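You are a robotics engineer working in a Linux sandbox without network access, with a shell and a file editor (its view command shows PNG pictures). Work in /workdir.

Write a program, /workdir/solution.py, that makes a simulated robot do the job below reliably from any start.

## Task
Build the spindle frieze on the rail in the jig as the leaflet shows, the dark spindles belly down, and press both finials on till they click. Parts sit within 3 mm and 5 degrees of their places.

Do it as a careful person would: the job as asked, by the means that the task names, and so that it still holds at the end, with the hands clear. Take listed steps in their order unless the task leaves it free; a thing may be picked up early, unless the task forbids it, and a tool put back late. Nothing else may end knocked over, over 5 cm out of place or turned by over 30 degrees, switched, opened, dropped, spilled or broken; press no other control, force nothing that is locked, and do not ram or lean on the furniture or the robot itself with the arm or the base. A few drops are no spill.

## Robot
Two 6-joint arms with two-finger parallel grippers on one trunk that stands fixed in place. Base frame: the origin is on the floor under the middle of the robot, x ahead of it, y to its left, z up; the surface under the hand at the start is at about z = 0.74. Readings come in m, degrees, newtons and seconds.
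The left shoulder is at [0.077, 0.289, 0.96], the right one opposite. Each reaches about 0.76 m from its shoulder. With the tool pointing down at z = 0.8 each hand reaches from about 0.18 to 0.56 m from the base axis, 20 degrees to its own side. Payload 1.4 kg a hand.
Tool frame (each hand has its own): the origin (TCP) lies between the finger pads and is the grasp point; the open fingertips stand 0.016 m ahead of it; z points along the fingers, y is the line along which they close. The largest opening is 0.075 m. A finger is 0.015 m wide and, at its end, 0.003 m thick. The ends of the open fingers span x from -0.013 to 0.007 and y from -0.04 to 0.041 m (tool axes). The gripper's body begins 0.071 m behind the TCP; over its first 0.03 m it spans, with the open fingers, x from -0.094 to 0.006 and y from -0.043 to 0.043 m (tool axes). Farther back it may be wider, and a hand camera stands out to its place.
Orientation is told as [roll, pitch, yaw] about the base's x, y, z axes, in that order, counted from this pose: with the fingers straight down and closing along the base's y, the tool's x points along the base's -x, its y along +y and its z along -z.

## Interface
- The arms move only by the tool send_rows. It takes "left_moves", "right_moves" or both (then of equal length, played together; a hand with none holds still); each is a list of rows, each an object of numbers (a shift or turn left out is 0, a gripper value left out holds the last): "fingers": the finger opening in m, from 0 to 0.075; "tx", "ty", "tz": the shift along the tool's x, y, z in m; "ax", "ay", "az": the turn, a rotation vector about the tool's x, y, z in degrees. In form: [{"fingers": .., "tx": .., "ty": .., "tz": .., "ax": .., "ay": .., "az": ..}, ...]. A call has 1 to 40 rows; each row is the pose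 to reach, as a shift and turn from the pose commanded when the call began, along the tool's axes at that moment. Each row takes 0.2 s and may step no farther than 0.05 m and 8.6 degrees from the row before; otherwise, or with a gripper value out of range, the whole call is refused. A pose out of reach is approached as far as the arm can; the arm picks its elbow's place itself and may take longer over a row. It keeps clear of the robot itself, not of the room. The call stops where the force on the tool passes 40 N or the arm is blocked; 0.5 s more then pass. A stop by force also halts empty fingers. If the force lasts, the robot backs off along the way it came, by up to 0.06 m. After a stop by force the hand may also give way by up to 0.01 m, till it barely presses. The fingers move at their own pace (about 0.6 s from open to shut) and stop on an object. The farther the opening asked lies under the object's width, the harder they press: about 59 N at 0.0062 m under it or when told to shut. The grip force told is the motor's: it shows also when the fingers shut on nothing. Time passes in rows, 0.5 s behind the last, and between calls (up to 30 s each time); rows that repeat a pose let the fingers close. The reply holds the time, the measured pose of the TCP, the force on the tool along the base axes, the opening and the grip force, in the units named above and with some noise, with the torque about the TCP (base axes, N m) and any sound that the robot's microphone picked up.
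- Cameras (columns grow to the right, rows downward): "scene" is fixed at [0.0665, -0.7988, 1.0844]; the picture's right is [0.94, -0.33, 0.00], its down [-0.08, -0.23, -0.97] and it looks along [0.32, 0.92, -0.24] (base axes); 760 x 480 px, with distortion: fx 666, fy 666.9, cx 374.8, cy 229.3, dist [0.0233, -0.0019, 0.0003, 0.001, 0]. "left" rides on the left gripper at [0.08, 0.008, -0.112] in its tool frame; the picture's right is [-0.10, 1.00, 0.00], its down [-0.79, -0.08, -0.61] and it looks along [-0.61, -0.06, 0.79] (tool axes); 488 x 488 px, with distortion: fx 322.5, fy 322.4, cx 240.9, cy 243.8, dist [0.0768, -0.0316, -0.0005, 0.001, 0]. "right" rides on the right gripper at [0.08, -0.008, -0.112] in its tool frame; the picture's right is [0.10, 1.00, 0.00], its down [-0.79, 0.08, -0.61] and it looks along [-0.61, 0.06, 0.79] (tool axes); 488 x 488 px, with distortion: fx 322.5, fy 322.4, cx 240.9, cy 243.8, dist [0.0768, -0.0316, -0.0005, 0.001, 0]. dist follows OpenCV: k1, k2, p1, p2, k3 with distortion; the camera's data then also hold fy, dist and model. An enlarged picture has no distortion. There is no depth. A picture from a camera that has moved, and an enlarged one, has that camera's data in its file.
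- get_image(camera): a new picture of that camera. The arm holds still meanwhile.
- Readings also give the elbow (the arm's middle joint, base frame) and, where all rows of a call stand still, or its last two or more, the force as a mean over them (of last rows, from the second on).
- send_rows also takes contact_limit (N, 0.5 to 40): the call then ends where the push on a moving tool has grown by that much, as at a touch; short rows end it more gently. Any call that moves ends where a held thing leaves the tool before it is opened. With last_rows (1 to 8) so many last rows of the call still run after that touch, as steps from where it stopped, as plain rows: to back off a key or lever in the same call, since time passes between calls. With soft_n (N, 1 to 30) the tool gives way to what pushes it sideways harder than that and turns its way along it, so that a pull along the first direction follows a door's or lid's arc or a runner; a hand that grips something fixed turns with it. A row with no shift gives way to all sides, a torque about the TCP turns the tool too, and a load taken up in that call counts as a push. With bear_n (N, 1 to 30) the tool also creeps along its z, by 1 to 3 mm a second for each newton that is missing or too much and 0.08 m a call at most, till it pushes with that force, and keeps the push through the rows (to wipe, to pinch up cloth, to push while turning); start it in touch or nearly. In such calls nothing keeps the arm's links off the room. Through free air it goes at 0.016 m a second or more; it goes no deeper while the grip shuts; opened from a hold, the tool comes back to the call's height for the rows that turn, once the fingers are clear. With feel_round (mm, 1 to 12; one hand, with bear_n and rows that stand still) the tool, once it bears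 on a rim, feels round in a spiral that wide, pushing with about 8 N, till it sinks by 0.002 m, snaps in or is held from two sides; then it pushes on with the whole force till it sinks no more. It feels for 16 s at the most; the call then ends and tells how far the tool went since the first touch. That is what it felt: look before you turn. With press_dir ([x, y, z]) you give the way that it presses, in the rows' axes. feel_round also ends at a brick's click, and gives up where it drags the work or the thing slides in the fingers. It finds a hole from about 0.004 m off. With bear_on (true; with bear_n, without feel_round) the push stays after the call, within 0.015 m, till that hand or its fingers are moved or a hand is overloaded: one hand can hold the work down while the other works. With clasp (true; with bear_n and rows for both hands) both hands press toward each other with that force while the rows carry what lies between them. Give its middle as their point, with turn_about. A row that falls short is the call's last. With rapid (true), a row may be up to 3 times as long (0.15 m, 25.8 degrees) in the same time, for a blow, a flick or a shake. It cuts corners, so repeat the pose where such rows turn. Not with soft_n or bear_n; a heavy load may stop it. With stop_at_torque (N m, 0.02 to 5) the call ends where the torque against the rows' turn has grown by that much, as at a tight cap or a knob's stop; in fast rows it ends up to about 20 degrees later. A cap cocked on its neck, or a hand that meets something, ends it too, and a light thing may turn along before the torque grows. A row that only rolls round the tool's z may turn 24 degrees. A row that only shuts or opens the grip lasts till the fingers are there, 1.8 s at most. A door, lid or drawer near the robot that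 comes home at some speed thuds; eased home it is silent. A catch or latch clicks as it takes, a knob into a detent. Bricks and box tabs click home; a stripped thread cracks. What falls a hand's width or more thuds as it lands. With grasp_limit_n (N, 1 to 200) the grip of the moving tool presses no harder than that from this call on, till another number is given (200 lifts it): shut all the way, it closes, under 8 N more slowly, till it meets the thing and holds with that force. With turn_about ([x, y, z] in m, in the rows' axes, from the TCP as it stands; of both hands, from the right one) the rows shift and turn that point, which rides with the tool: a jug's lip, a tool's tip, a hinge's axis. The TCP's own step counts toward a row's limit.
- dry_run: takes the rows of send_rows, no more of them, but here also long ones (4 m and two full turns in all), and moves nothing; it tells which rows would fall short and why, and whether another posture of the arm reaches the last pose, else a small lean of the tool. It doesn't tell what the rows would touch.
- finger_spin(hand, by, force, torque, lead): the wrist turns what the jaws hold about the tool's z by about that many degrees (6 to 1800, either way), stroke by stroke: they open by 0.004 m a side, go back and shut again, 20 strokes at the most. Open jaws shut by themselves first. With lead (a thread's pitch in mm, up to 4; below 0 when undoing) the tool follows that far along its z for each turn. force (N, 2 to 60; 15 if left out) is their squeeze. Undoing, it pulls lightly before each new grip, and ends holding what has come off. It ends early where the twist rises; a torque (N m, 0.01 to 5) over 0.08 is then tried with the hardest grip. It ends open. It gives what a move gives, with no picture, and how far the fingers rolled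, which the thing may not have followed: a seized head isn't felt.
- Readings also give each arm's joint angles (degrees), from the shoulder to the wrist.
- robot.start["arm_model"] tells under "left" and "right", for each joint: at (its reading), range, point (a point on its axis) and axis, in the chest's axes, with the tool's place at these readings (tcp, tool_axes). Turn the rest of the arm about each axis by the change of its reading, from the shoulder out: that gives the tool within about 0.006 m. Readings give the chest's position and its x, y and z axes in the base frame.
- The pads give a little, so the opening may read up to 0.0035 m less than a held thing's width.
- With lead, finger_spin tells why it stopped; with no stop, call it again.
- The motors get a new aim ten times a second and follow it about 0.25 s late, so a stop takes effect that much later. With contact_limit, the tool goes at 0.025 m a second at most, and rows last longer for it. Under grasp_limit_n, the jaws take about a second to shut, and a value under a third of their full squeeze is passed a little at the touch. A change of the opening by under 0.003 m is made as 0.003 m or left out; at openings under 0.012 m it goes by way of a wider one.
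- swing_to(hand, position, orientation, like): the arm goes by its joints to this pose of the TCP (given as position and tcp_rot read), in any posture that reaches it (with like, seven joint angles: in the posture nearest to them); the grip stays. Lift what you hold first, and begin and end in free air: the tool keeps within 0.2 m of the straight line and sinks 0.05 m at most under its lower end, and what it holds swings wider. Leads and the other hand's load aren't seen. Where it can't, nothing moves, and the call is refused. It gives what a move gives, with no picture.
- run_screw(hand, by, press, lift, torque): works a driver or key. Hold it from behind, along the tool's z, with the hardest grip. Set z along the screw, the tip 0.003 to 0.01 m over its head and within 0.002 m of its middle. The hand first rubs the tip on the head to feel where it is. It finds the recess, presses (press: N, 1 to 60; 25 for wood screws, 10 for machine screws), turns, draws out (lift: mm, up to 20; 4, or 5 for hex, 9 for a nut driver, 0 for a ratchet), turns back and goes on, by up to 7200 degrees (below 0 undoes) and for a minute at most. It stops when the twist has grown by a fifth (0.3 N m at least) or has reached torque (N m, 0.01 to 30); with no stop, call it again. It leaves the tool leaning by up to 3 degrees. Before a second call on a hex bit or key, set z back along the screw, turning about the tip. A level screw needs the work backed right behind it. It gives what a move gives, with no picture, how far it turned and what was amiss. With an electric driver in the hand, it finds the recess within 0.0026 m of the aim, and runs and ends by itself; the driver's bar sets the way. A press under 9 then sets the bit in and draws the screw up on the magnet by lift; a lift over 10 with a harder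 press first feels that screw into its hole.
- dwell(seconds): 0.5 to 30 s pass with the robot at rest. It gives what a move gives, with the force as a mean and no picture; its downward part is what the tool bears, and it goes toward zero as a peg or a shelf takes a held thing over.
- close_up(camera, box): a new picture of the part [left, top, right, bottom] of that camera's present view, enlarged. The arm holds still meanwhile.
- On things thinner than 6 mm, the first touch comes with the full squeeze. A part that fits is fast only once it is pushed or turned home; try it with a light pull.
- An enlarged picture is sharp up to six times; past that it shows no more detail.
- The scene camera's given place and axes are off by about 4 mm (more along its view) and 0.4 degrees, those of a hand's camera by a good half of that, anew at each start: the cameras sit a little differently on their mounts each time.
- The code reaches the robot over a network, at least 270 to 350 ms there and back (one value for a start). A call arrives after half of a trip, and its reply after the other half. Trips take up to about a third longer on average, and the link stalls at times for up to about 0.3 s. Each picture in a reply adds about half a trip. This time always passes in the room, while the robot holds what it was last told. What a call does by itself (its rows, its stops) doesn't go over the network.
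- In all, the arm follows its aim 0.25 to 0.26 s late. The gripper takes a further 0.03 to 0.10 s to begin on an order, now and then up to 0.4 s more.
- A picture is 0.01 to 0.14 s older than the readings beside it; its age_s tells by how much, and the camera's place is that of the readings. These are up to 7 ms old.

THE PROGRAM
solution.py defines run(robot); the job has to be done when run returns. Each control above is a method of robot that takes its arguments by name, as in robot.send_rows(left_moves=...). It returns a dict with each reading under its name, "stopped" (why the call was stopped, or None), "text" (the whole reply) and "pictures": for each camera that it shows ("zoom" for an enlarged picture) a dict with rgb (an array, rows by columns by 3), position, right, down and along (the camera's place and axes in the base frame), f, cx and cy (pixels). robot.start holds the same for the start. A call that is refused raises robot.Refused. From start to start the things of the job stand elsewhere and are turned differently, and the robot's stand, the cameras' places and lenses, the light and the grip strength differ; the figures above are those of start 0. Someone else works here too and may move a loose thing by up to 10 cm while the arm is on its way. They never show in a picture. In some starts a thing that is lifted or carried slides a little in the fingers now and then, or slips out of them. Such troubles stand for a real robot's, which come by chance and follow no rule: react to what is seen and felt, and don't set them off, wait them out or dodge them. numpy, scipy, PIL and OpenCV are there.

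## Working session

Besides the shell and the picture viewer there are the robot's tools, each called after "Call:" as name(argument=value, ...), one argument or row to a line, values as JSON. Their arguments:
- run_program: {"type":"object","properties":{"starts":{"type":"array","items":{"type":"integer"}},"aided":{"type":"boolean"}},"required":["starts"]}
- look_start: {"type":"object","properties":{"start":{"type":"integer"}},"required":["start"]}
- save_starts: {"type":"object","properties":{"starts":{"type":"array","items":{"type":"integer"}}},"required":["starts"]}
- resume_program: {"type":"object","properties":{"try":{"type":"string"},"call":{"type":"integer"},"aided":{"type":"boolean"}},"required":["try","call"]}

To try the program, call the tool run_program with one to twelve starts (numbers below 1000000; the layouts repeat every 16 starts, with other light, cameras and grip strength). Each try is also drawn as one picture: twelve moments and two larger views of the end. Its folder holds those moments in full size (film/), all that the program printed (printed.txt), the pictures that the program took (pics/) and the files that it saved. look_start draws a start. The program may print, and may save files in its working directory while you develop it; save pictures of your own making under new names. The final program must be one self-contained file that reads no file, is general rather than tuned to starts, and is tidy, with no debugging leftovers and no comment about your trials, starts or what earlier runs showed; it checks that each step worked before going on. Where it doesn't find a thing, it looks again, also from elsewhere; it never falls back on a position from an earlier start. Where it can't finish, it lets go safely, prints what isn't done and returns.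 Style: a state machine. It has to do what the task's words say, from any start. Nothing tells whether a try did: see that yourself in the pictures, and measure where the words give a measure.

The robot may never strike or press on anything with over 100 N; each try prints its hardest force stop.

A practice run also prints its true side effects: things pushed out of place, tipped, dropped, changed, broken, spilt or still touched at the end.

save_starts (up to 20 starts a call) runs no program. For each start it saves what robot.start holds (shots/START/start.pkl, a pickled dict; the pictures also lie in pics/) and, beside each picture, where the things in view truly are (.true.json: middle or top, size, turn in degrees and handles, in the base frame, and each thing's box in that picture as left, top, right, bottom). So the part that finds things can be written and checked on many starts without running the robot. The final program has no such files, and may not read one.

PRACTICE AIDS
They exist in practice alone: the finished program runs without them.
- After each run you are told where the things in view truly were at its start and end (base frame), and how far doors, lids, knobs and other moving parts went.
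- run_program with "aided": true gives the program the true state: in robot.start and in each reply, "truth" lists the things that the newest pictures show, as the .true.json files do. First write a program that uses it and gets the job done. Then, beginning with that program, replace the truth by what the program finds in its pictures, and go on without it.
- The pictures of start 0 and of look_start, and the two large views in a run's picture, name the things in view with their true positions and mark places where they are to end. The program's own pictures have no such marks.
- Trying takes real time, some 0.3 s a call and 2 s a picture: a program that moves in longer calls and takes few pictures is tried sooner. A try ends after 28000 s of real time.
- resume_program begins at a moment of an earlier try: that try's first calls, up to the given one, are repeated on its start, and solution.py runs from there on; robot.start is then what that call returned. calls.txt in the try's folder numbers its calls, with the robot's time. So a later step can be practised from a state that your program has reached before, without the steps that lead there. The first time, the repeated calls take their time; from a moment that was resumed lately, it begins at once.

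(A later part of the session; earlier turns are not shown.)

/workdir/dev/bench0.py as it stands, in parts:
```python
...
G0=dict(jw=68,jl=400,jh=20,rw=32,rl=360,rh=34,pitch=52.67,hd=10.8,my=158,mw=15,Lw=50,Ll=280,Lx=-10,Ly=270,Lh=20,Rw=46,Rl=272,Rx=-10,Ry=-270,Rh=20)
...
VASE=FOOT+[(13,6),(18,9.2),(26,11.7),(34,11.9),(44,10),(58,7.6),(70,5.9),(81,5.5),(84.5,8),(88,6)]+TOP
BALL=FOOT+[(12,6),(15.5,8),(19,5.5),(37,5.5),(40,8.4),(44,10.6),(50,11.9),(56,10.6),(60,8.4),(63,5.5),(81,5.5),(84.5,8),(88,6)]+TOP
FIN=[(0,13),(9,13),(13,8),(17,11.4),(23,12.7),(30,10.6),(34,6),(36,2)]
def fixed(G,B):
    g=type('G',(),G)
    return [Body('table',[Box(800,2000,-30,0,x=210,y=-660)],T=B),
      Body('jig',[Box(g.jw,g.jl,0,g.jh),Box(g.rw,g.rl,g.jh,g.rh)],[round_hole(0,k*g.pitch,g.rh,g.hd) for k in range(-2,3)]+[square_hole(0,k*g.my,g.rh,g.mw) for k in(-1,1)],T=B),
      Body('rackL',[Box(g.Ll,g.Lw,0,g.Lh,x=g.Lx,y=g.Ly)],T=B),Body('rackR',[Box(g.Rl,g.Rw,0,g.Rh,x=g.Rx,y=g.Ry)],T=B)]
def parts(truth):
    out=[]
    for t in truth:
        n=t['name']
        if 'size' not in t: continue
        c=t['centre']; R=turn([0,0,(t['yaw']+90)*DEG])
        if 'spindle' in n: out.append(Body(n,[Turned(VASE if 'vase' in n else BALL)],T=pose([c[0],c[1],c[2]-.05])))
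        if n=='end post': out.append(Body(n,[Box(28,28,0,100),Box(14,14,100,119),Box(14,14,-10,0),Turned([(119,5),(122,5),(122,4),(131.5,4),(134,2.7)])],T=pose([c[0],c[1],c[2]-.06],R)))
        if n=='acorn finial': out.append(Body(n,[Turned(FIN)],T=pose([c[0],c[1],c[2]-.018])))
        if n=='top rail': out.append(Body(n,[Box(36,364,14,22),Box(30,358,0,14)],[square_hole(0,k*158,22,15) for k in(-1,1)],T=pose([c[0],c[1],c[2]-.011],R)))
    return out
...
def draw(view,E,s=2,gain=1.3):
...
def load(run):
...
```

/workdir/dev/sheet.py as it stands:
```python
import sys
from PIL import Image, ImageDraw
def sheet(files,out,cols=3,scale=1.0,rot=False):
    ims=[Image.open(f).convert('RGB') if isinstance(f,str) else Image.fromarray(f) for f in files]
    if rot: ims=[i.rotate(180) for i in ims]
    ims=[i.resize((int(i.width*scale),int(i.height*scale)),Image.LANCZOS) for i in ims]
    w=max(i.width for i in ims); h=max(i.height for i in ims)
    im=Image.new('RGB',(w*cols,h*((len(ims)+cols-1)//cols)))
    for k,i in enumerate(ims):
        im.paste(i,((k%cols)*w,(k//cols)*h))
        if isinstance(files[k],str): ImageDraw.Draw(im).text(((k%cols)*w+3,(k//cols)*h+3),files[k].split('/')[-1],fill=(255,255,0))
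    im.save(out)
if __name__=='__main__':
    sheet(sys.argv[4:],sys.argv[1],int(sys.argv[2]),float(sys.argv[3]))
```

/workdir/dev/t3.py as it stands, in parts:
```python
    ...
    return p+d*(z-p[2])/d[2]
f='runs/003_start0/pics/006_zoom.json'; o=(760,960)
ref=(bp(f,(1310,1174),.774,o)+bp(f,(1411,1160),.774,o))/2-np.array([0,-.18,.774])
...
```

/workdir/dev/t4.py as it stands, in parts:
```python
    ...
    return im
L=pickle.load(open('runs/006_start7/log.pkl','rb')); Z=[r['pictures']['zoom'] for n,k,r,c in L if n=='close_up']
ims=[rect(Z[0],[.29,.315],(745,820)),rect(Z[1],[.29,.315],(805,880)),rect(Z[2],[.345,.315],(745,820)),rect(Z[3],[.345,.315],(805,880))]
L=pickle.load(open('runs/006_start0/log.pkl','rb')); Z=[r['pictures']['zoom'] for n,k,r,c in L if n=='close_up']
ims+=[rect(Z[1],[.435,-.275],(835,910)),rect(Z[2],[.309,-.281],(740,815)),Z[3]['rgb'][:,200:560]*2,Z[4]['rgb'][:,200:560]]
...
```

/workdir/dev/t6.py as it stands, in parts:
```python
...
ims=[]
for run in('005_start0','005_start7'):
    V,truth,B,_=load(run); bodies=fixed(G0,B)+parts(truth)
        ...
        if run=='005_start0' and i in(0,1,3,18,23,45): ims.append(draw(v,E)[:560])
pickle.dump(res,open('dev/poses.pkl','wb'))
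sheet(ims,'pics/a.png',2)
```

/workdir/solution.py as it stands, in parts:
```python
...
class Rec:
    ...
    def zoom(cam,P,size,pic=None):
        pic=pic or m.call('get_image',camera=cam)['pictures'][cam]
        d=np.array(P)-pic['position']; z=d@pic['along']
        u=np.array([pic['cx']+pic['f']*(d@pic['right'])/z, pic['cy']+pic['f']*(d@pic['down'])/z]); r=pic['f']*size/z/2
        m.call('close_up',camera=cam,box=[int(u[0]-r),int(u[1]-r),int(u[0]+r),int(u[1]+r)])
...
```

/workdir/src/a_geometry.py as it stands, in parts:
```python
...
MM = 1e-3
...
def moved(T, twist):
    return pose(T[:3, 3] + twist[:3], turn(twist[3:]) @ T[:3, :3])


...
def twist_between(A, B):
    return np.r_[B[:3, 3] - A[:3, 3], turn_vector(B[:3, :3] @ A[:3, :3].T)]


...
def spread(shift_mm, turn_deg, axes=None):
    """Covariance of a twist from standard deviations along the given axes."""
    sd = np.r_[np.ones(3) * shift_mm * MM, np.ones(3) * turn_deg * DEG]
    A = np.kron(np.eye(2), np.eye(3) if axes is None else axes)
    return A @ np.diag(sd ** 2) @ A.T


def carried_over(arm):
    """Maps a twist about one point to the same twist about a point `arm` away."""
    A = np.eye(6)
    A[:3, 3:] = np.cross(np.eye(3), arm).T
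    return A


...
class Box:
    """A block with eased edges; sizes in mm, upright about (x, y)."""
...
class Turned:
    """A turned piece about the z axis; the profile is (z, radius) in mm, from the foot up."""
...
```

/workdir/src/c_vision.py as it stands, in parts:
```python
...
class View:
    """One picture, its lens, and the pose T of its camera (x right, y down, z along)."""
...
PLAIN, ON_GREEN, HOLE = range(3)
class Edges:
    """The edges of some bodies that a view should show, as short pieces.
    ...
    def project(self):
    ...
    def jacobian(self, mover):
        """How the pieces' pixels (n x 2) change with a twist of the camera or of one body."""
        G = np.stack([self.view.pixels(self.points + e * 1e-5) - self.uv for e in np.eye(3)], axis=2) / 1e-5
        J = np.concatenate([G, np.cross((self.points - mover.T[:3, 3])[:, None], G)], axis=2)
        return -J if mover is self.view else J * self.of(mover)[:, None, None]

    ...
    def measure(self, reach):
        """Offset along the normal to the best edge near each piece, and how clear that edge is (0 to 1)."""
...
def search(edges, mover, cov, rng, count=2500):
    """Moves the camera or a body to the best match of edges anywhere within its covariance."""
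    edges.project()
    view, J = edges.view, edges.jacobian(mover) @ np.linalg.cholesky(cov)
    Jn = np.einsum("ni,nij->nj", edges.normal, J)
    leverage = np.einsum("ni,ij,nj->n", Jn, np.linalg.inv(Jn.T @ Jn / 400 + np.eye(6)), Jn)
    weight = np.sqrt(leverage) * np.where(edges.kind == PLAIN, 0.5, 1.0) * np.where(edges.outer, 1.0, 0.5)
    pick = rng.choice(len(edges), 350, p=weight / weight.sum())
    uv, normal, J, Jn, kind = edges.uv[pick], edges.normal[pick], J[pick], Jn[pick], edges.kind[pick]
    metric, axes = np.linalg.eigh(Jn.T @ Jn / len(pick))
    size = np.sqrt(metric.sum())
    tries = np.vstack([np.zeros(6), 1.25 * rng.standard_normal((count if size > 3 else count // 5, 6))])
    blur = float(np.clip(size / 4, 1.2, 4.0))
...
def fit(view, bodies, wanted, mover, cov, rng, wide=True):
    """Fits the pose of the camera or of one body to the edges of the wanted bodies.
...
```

View /workdir/pics/a.png

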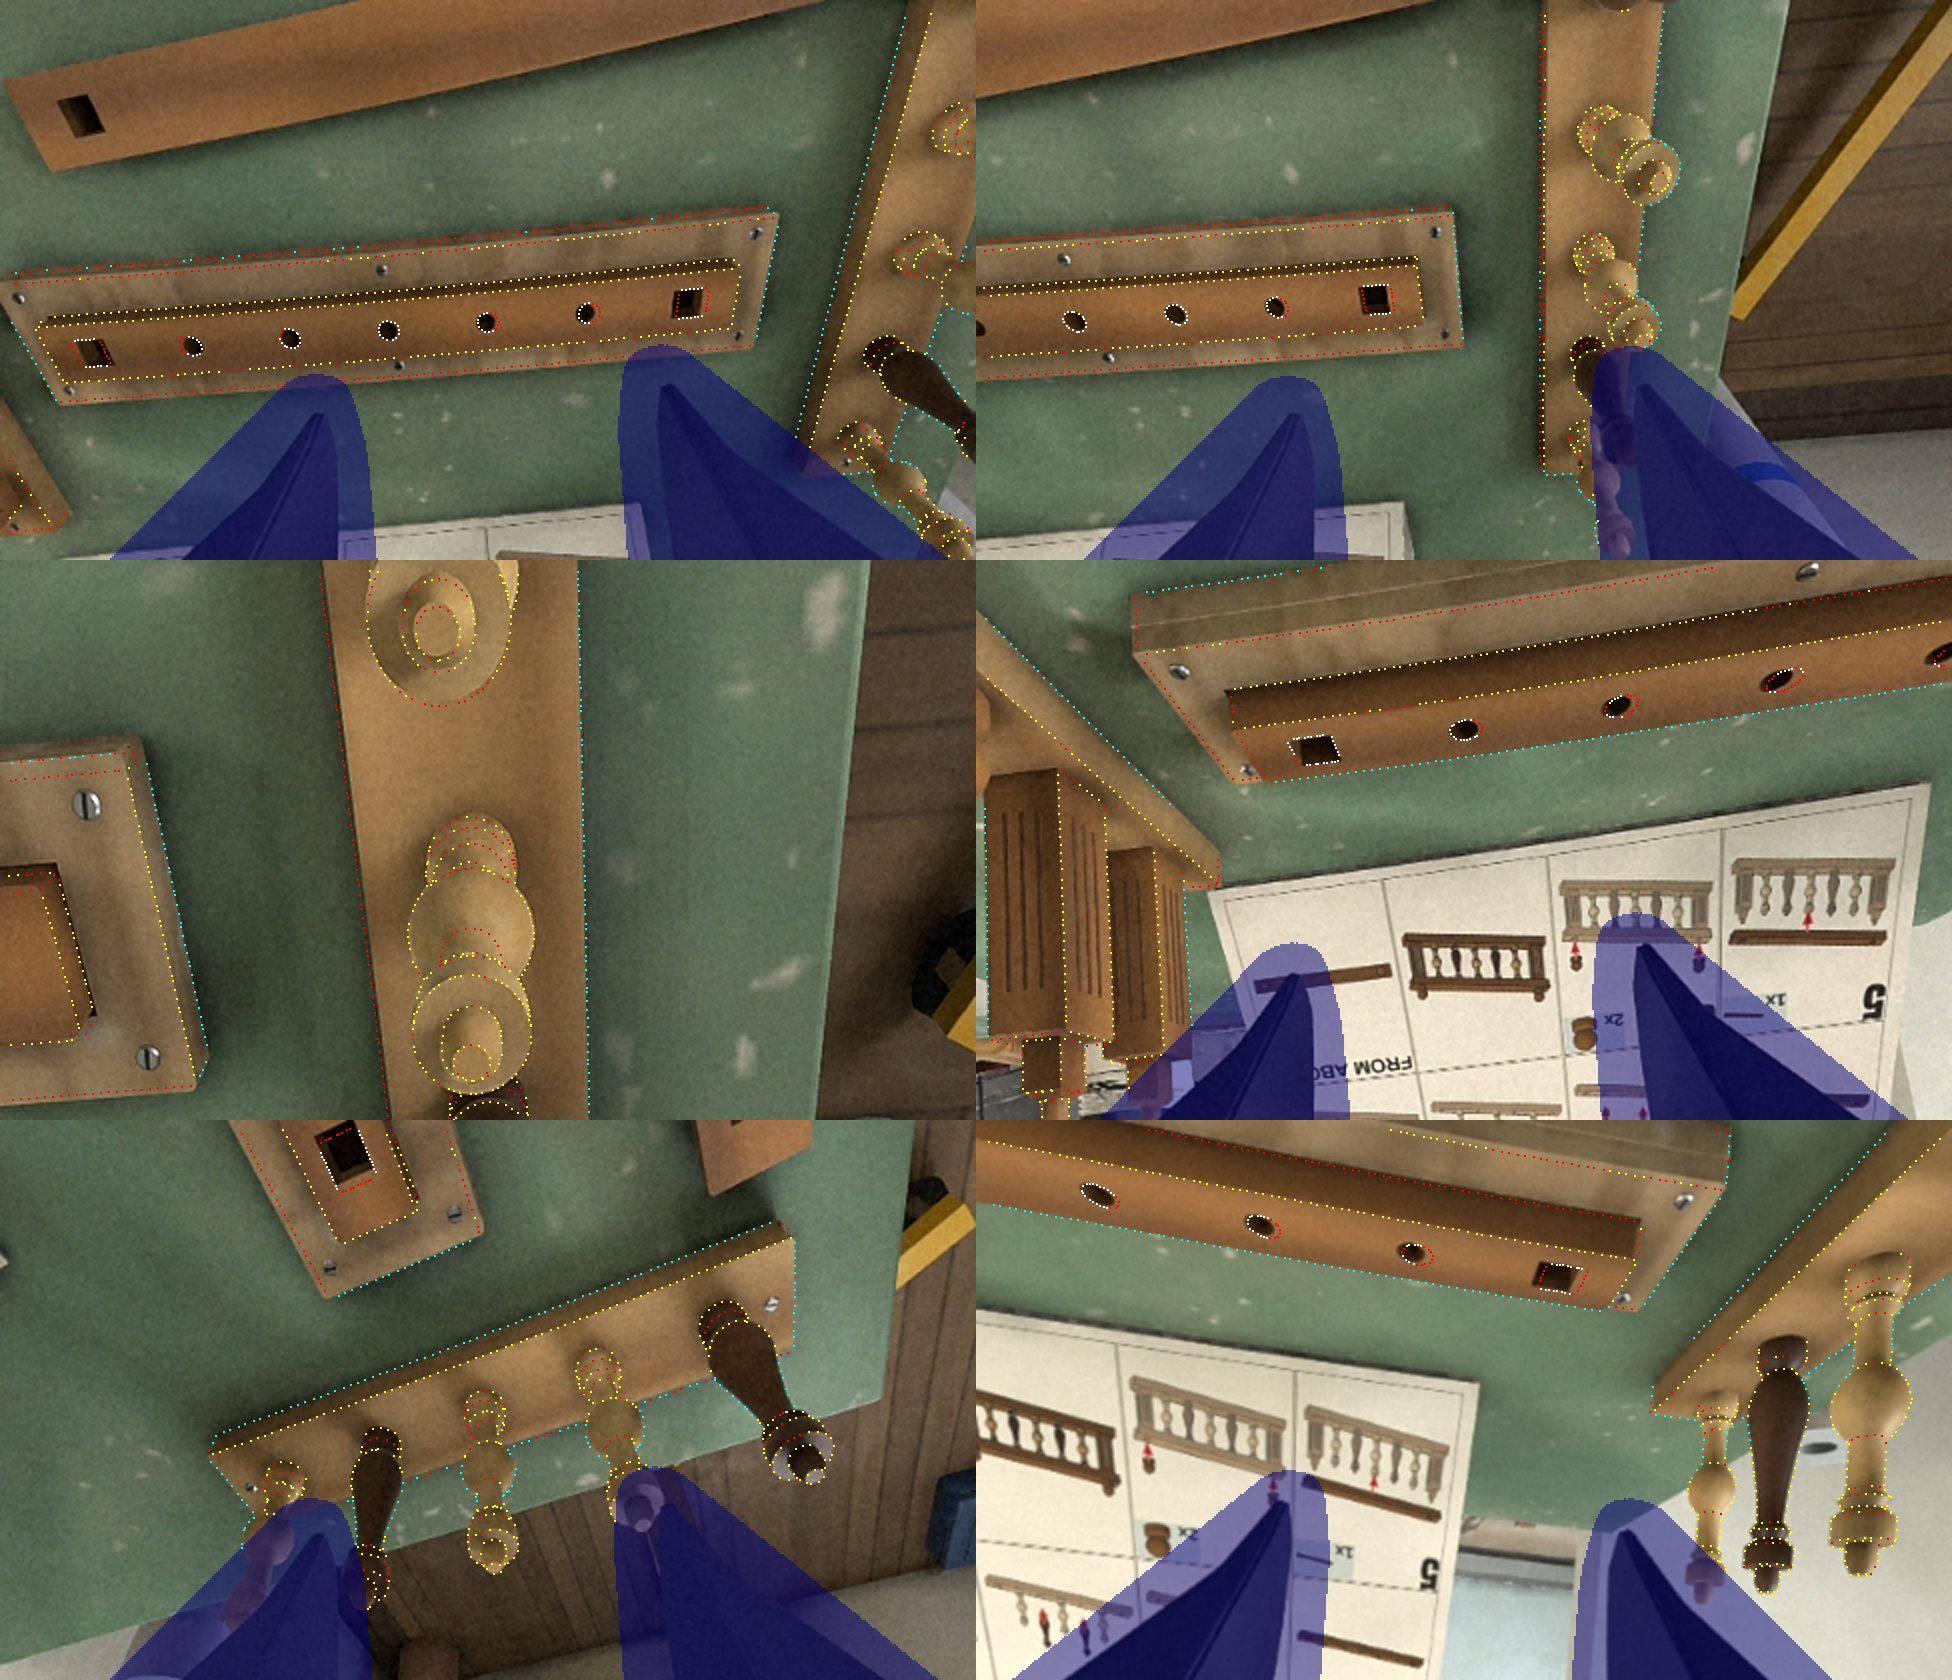

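```bash
cd /workdir; cat > dev/ba.py <<'EOF'
from bench0 import *
import bench0
rng=np.random.default_rng(0)
G=dict(jw=72,jl=400,jh=20,rw=32,rl=360,rh=34,pitch=52,hd=10.8,my=156,mw=15,Lw=48,Ll=280,Lx=-10,Ly=270,Lh=20,Rw=46,Rl=272,Rx=-10,Ry=-270,Rh=20,
  pw=28,ph=100,tw=14,th=119,Tw=36,Tl=364,Tz=14,Uw=31,Ul=359,Tm=15,Ty=156)
SD={k:3. for k in G}; SD.update(rl=.05,rh=.05)
PROF=dict(vase=VASE[2:],ball=BALL[2:],fin=FIN,dowel=[(119,5),(122,5),(122,4),(131.5,4),(134,2.7)])
for n,p in PROF.items():
    for k,(z,r) in enumerate(p):
        G[f'{n}z{k}']=z; G[f'{n}r{k}']=r; SD[f'{n}z{k}']=.7 if z not in(0,100,111,134,122) else .001; SD[f'{n}r{k}']=1
keys=list(G); G0v=np.array([G[k] for k in keys],float)
def spec(G):
    g=type('G',(),G); pr=lambda n:[(G[f'{n}z{k}'],G[f'{n}r{k}']) for k in range(len(PROF[n]))]
    return {'jig':([(g.jw,g.jl,0,g.jh,0,0),(g.rw,g.rl,g.jh,g.rh,0,0)],[('r',0,k*g.pitch,g.rh,g.hd) for k in range(-2,3)]+[('s',0,k*g.my,g.rh,g.mw) for k in(-1,1)],None),
     'rackL':([(g.Ll,g.Lw,0,g.Lh,g.Lx,g.Ly)],[],None),'rackR':([(g.Rl,g.Rw,0,g.Rh,g.Rx,g.Ry)],[],None),
     'vase spindle':([],[],pr('vase')),'ball spindle':([],[],pr('ball')),'acorn finial':([],[],pr('fin')),
     'end post':([(g.pw,g.pw,0,g.ph,0,0),(g.tw,g.tw,g.ph,g.th,0,0)],[],pr('dowel')),
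     'top rail':([(g.Tw,g.Tl,g.Tz,22,0,0),(g.Uw,g.Ul,0,g.Tz,0,0)],[('s',0,k*g.Ty,22,g.Tm) for k in(-1,1)],None)}
def dress(bodies,S):
    for b in bodies:
        if b.name in S:
            bx,hs,pr=S[b.name]; b.solids=[Box(*a) for a in bx]+([Turned(pr)] if pr else []); b.holes=[(round_hole if h[0]=='r' else square_hole)(*h[1:]) for h in hs]
def lohi(a): return np.array([a[4]-a[0]/2,a[5]-a[1]/2,a[2]]),np.array([a[4]+a[0]/2,a[5]+a[1]/2,a[3]])
def mover_fn(P,hole,sp):
    bx,hs,pr=sp; d=[];fn=[]
    for i,a in enumerate(bx):
        lo,hi=lohi(a); e=np.sort(np.minimum(np.abs(P-lo),np.abs(P-hi)),axis=1)[:,:2].sum(1)+np.maximum(0,np.maximum(lo-P,P-hi)).sum(1)*5
        d.append(e+1e3*hole); fr=(P-lo)/(hi-lo)
        fn.append(lambda s,i=i,fr=fr:(lambda l,h:l+fr*(h-l))(*lohi(s[0][i])))
    for i,h in enumerate(hs):
        c=np.array(h[1:4]); d.append(np.linalg.norm(P-c,axis=1)+1e3*~hole)
        fn.append(lambda s,i=i,c=c,h=h:np.array(s[1][i][1:4])+(P-c)*s[1][i][4]/h[4])
    if pr:
        p=np.array(pr,float); r=np.hypot(P[:,0],P[:,1]); zr=np.c_[P[:,2],r]; a=p[:-1]; v=p[1:]-a
        t=np.clip(((zr[:,None]-a)*v).sum(2)/(v*v).sum(1),0,1); dd=np.linalg.norm(a+t[...,None]*v-zr[:,None],axis=2); k=dd.argmin(1); tt=t[np.arange(len(P)),k]
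        d.append(dd.min(1)*5+1e3*hole)
        def f(s):
            q=np.array(s[2],float); w=q[k]+tt[:,None]*(q[k+1]-q[k]); return np.c_[P[:,:2]/r[:,None]*w[:,1:],w[:,0]]
        fn.append(f)
    which=np.argmin(d,axis=0)
    return lambda s:np.array([f(s) for f in fn])[which,np.arange(len(P))]
poses=pickle.load(open('dev/poses.pkl','rb')); sets=[]
for run,sc in(('005_start0',['003_start0','006_start0']),('005_start7',['006_start7'])):
    V,truth,B,_=load(run); bodies=fixed(G0,B)+parts(truth); Vs=[]
    for i,v in enumerate(V):
        v.T=poses[run,i]; v.key=(run,i)
        if not(6<=i<=15 or 33<=i<=42): Vs.append(v)
    import glob
    from PIL import Image
    for r in sc:
        for f in sorted(glob.glob(f'runs/{r}/pics/*zoom.json')):
            c=json.load(open(f)); c['rgb']=np.array(Image.open(f[:-4]+'png')); v=View(c); v.key=f; v.tool=None; Vs.append(v)
    sets.append((Vs,bodies))
for it in range(9):
    S=spec(G); Sp=[spec({**G,k:G[k]+0.01}) for k in keys]; n=len(keys)
    free=[]
    for Vs,bodies in sets:
        dress(bodies,S); free+=[b for b in bodies if b.name in('top rail','acorn finial')]
    N=n+6*len(free); H=np.zeros((N,N)); g=np.zeros(N); rms=[]
    for Vs,bodies in sets:
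        wanted=bodies[1:]
        for v in Vs:
            if v.tool is None: cov=spread(4,.4)
            else: A=carried_over(v.T[:3,3]-v.tool[:3,3]); cov=A@spread(6,2.5)@A.T
            if it in(0,2,4):
                v.T=v.read.copy(); fit(v,bodies,wanted,v,cov,rng)
            E=Edges(v,bodies,wanted); E.project(); reach=(3,3,2,2,1.5,1.5,1.2,1.2,1.2)[it]*(1.5 if v.f[0]>1000 else 1); off,cl=E.measure(reach)
            Jc=np.einsum('ni,nij->nj',E.normal,E.jacobian(v)); Jg=np.zeros((len(E),N))
            for k,b in enumerate(bodies):
                m=E.owner==k
                if not m.any(): continue
                f=mover_fn(E.local[m,0]/MM,E.kind[m]==HOLE,S[b.name]); P0=f(S[b.name])
                for j in range(n):
                    if Sp[j][b.name]!=S[b.name]: Jg[m,j]=np.sum(-Jc[m,:3]*((f(Sp[j][b.name])-P0)@b.T[:3,:3].T)*MM/0.01,axis=1)
                if b in free:
                    j=n+6*free.index(b); Jg[:,j:j+6]=np.einsum('ni,nij->nj',E.normal,E.jacobian(b))
            w=cl*np.where(E.crowded,.2,1)*np.where(E.outer,1,.5)/(1+(off/(.5*reach))**2)**2/(.5 if v.f[0]<1000 else 1.2)**2/4
            Hc=Jc.T@(Jc*w[:,None])+np.linalg.inv(cov); Hcg=Jc.T@(Jg*w[:,None]); gc=Jc.T@(w*off)+np.linalg.solve(cov,twist_between(v.T,v.read))
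            K=np.linalg.solve(Hc,np.c_[Hcg,gc]); v.K=K
            H+=Jg.T@(Jg*w[:,None])-Hcg.T@K[:,:-1]; g+=Jg.T@(w*off)-Hcg.T@K[:,-1]; rms.append(np.median(np.abs(off[cl>.5])))
    sd=np.array([SD[k] for k in keys]); H[:n,:n]+=np.diag(1/sd**2); g[:n]+=(G0v-np.array([G[k] for k in keys]))/sd**2
    H[n:,n:]+=np.diag(np.tile(1/np.array([1e-3,1e-3,1e-6,1e-6,1e-6,.02])**2,len(free)))
    d=np.linalg.solve(H,g)
    for k,x in zip(keys,d): G[k]+=x
    for j,b in enumerate(free): b.T=moved(b.T,d[n+6*j:n+6*j+6])
    for Vs,_ in sets:
        for v in Vs: v.T=moved(v.T,v.K[:,-1]-v.K[:,:-1]@d)
    print(it,round(float(np.mean(rms)),3),flush=True)
print({k:round(float(G[k]),2) for k in keys[:31]})
for n in PROF: print(n,[(round(float(G[f'{n}z{k}']),1),round(float(G[f'{n}r{k}']),2)) for k in range(len(PROF[n]))])
pickle.dump((spec(G),{v.key:v.T for Vs,_ in sets for v in Vs}),open('dev/geo.pkl','wb'))
from sheet import sheet
Vs,b=sets[0]; V2,b2=sets[1]
sheet([draw(v,Edges(v,b,b[1:]),1) for v in Vs[-12:] if v.key[-13:-10] in('002','004','005')][:6]+[draw(v,Edges(v,b2,b2[1:]),1) for v in V2[-4:-1:2]],'pics/a.png',2,0.85)
EOF
time python3 dev/ba.py
```

```text
0 0.372
1 0.22
2 0.18
3 0.185
4 0.17
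5 0.169
6 0.167
7 0.164
8 0.162
{'jw': 72.46, 'jl': 400.59, 'jh': 19.92, 'rw': 32.49, 'rl': 360.05, 'rh': 33.92, 'pitch': 51.99, 'hd': 9.73, 'my': 155.99, 'mw': 14.55, 'Lw': 48.57, 'Ll': 280.26, 'Lx': -10.11, 'Ly': 270.0, 'Lh': 20.25, 'Rw': 48.59, 'Rl': 275.18, 'Rx': -8.0, 'Ry': -269.91, 'Rh': 20.2, 'pw': 28.41, 'ph': 99.21, 'tw': 14.43, 'th': 119.47, 'Tw': 36.73, 'Tl': 364.76, 'Tz': 13.81, 'Uw': 32.67, 'Ul': 361.16, 'Tm': 14.51, 'Ty': 156.06}
vase [(0.0, 4.7), (-0.0, 9.39), (8.1, 9.48), (13.0, 5.95), (18.0, 9.44), (25.9, 11.75), (33.7, 11.83), (44.0, 9.66), (58.0, 7.22), (69.9, 5.71), (80.3, 5.2), (83.9, 7.96), (88.0, 5.98), (90.8, 9.41), (100.0, 9.42), (100.0, 4.78), (106.6, 4.8), (111.0, 2.74)]
ball [(0.0, 4.7), (-0.0, 9.47), (8.6, 9.61), (12.0, 6.0), (15.0, 7.96), (18.8, 5.49), (36.9, 5.49), (39.7, 7.97), (44.2, 10.51), (49.9, 11.79), (55.8, 10.54), (60.0, 8.19), (63.3, 5.53), (81.9, 5.51), (84.9, 8.01), (87.9, 5.96), (90.9, 9.48), (100.0, 9.48), (100.0, 4.78), (107.0, 4.83), (111.0, 2.77)]
fin [(-0.0, 12.95), (8.9, 12.94), (13.2, 8.27), (17.7, 11.87), (22.7, 12.75), (28.5, 11.18), (33.8, 6.06), (35.9, 1.91)]
dowel [(119.1, 4.63), (122.0, 5.3), (122.0, 4.0), (131.5, 4.01), (134.0, 2.67)]
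real	1m32.934s
user	2m53.533s
sys	0m3.861s
```

View /workdir/pics/a.png

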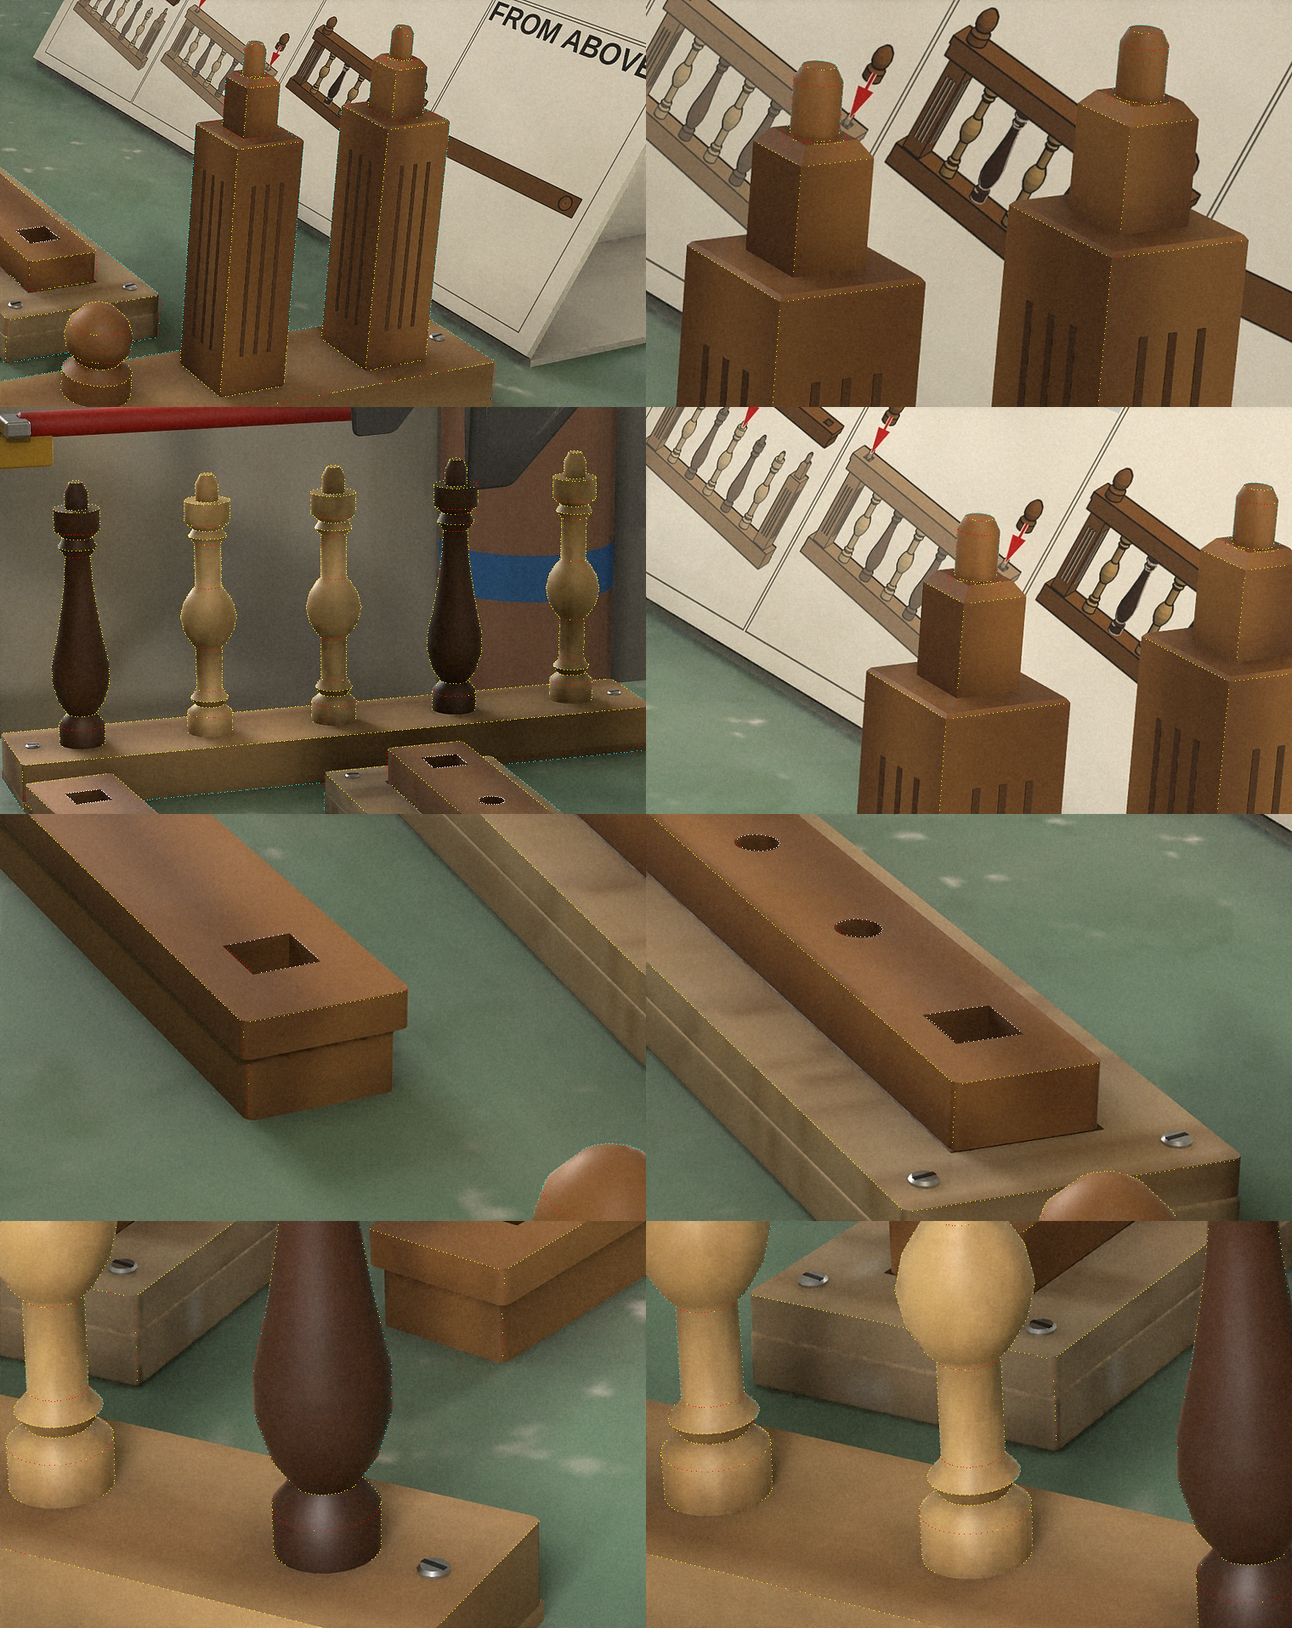

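```bash
cd /workdir; ls -la . src dev runs; wc -l src/*.py dev/*.py
```

```text
.:
total 36
drwxr-xr-x  8 agent agent 4096 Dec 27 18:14 .
drwxr-xr-x 22 root  root  4096 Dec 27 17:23 ..
drwxr-xr-x  2 agent agent 4096 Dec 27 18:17 dev
drwxr-xr-x  2 agent agent 4096 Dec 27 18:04 pics
drwxr-xr-x 11 agent agent 4096 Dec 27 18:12 runs
drwxr-xr-x 18 agent agent 4096 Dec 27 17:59 shots
-rw-r--r--  1 agent agent 2648 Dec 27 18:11 solution.py
drwxr-xr-x  2 agent agent 4096 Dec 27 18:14 src
drwxr-xr-x  3 agent agent 4096 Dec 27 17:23 start0

dev:
total 96
drwxr-xr-x 2 agent agent  4096 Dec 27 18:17 .
drwxr-xr-x 8 agent agent  4096 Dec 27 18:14 ..
-rw-r--r-- 1 agent agent  6089 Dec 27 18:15 ba.py
-rw-r--r-- 1 agent agent  3538 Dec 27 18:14 bench0.py
-rw-r--r-- 1 agent agent 18680 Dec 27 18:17 geo.pkl
-rw-r--r-- 1 agent agent  1628 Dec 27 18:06 kin.py
-rw-r--r-- 1 agent agent 18231 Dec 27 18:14 poses.pkl
-rw-r--r-- 1 agent agent   770 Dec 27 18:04 sheet.py
-rw-r--r-- 1 agent agent  1345 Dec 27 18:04 t1.py
-rw-r--r-- 1 agent agent  1580 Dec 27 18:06 t2.py
-rw-r--r-- 1 agent agent  1740 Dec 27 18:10 t3.py
-rw-r--r-- 1 agent agent  1308 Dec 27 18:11 t4.py
-rw-r--r-- 1 agent agent  1056 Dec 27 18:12 t5.py
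-rw-r--r-- 1 agent agent   796 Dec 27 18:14 t6.py
-rw-r--r-- 1 agent agent  1658 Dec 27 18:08 x_base.py

runs:
total 44
drwxr-xr-x 11 agent agent 4096 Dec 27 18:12 .
drwxr-xr-x  8 agent agent 4096 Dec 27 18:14 ..
drwxr-xr-x  3 agent agent 4096 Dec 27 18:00 002_start7
drwxr-xr-x  4 agent agent 4096 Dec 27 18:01 003_start0
drwxr-xr-x  4 agent agent 4096 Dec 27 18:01 003_start8
drwxr-xr-x  4 agent agent 4096 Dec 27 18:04 004_start0
drwxr-xr-x  4 agent agent 4096 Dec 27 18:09 005_start0
drwxr-xr-x  4 agent agent 4096 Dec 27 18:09 005_start7
drwxr-xr-x  4 agent agent 4096 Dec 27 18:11 006_start0
drwxr-xr-x  4 agent agent 4096 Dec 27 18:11 006_start7
drwxr-xr-x  4 agent agent 4096 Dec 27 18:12 007_start0

src:
total 32
drwxr-xr-x 2 agent agent  4096 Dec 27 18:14 .
drwxr-xr-x 8 agent agent  4096 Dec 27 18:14 ..
-rw-r--r-- 1 agent agent  8481 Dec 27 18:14 a_geometry.py
-rw-r--r-- 1 agent agent 12096 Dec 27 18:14 c_vision.py
  209 src/a_geometry.py
  227 src/c_vision.py
   94 dev/ba.py
   52 dev/bench0.py
   35 dev/kin.py
   14 dev/sheet.py
   23 dev/t1.py
   28 dev/t2.py
   19 dev/t3.py
   20 dev/t4.py
   20 dev/t5.py
   17 dev/t6.py
   30 dev/x_base.py
  788 total
```

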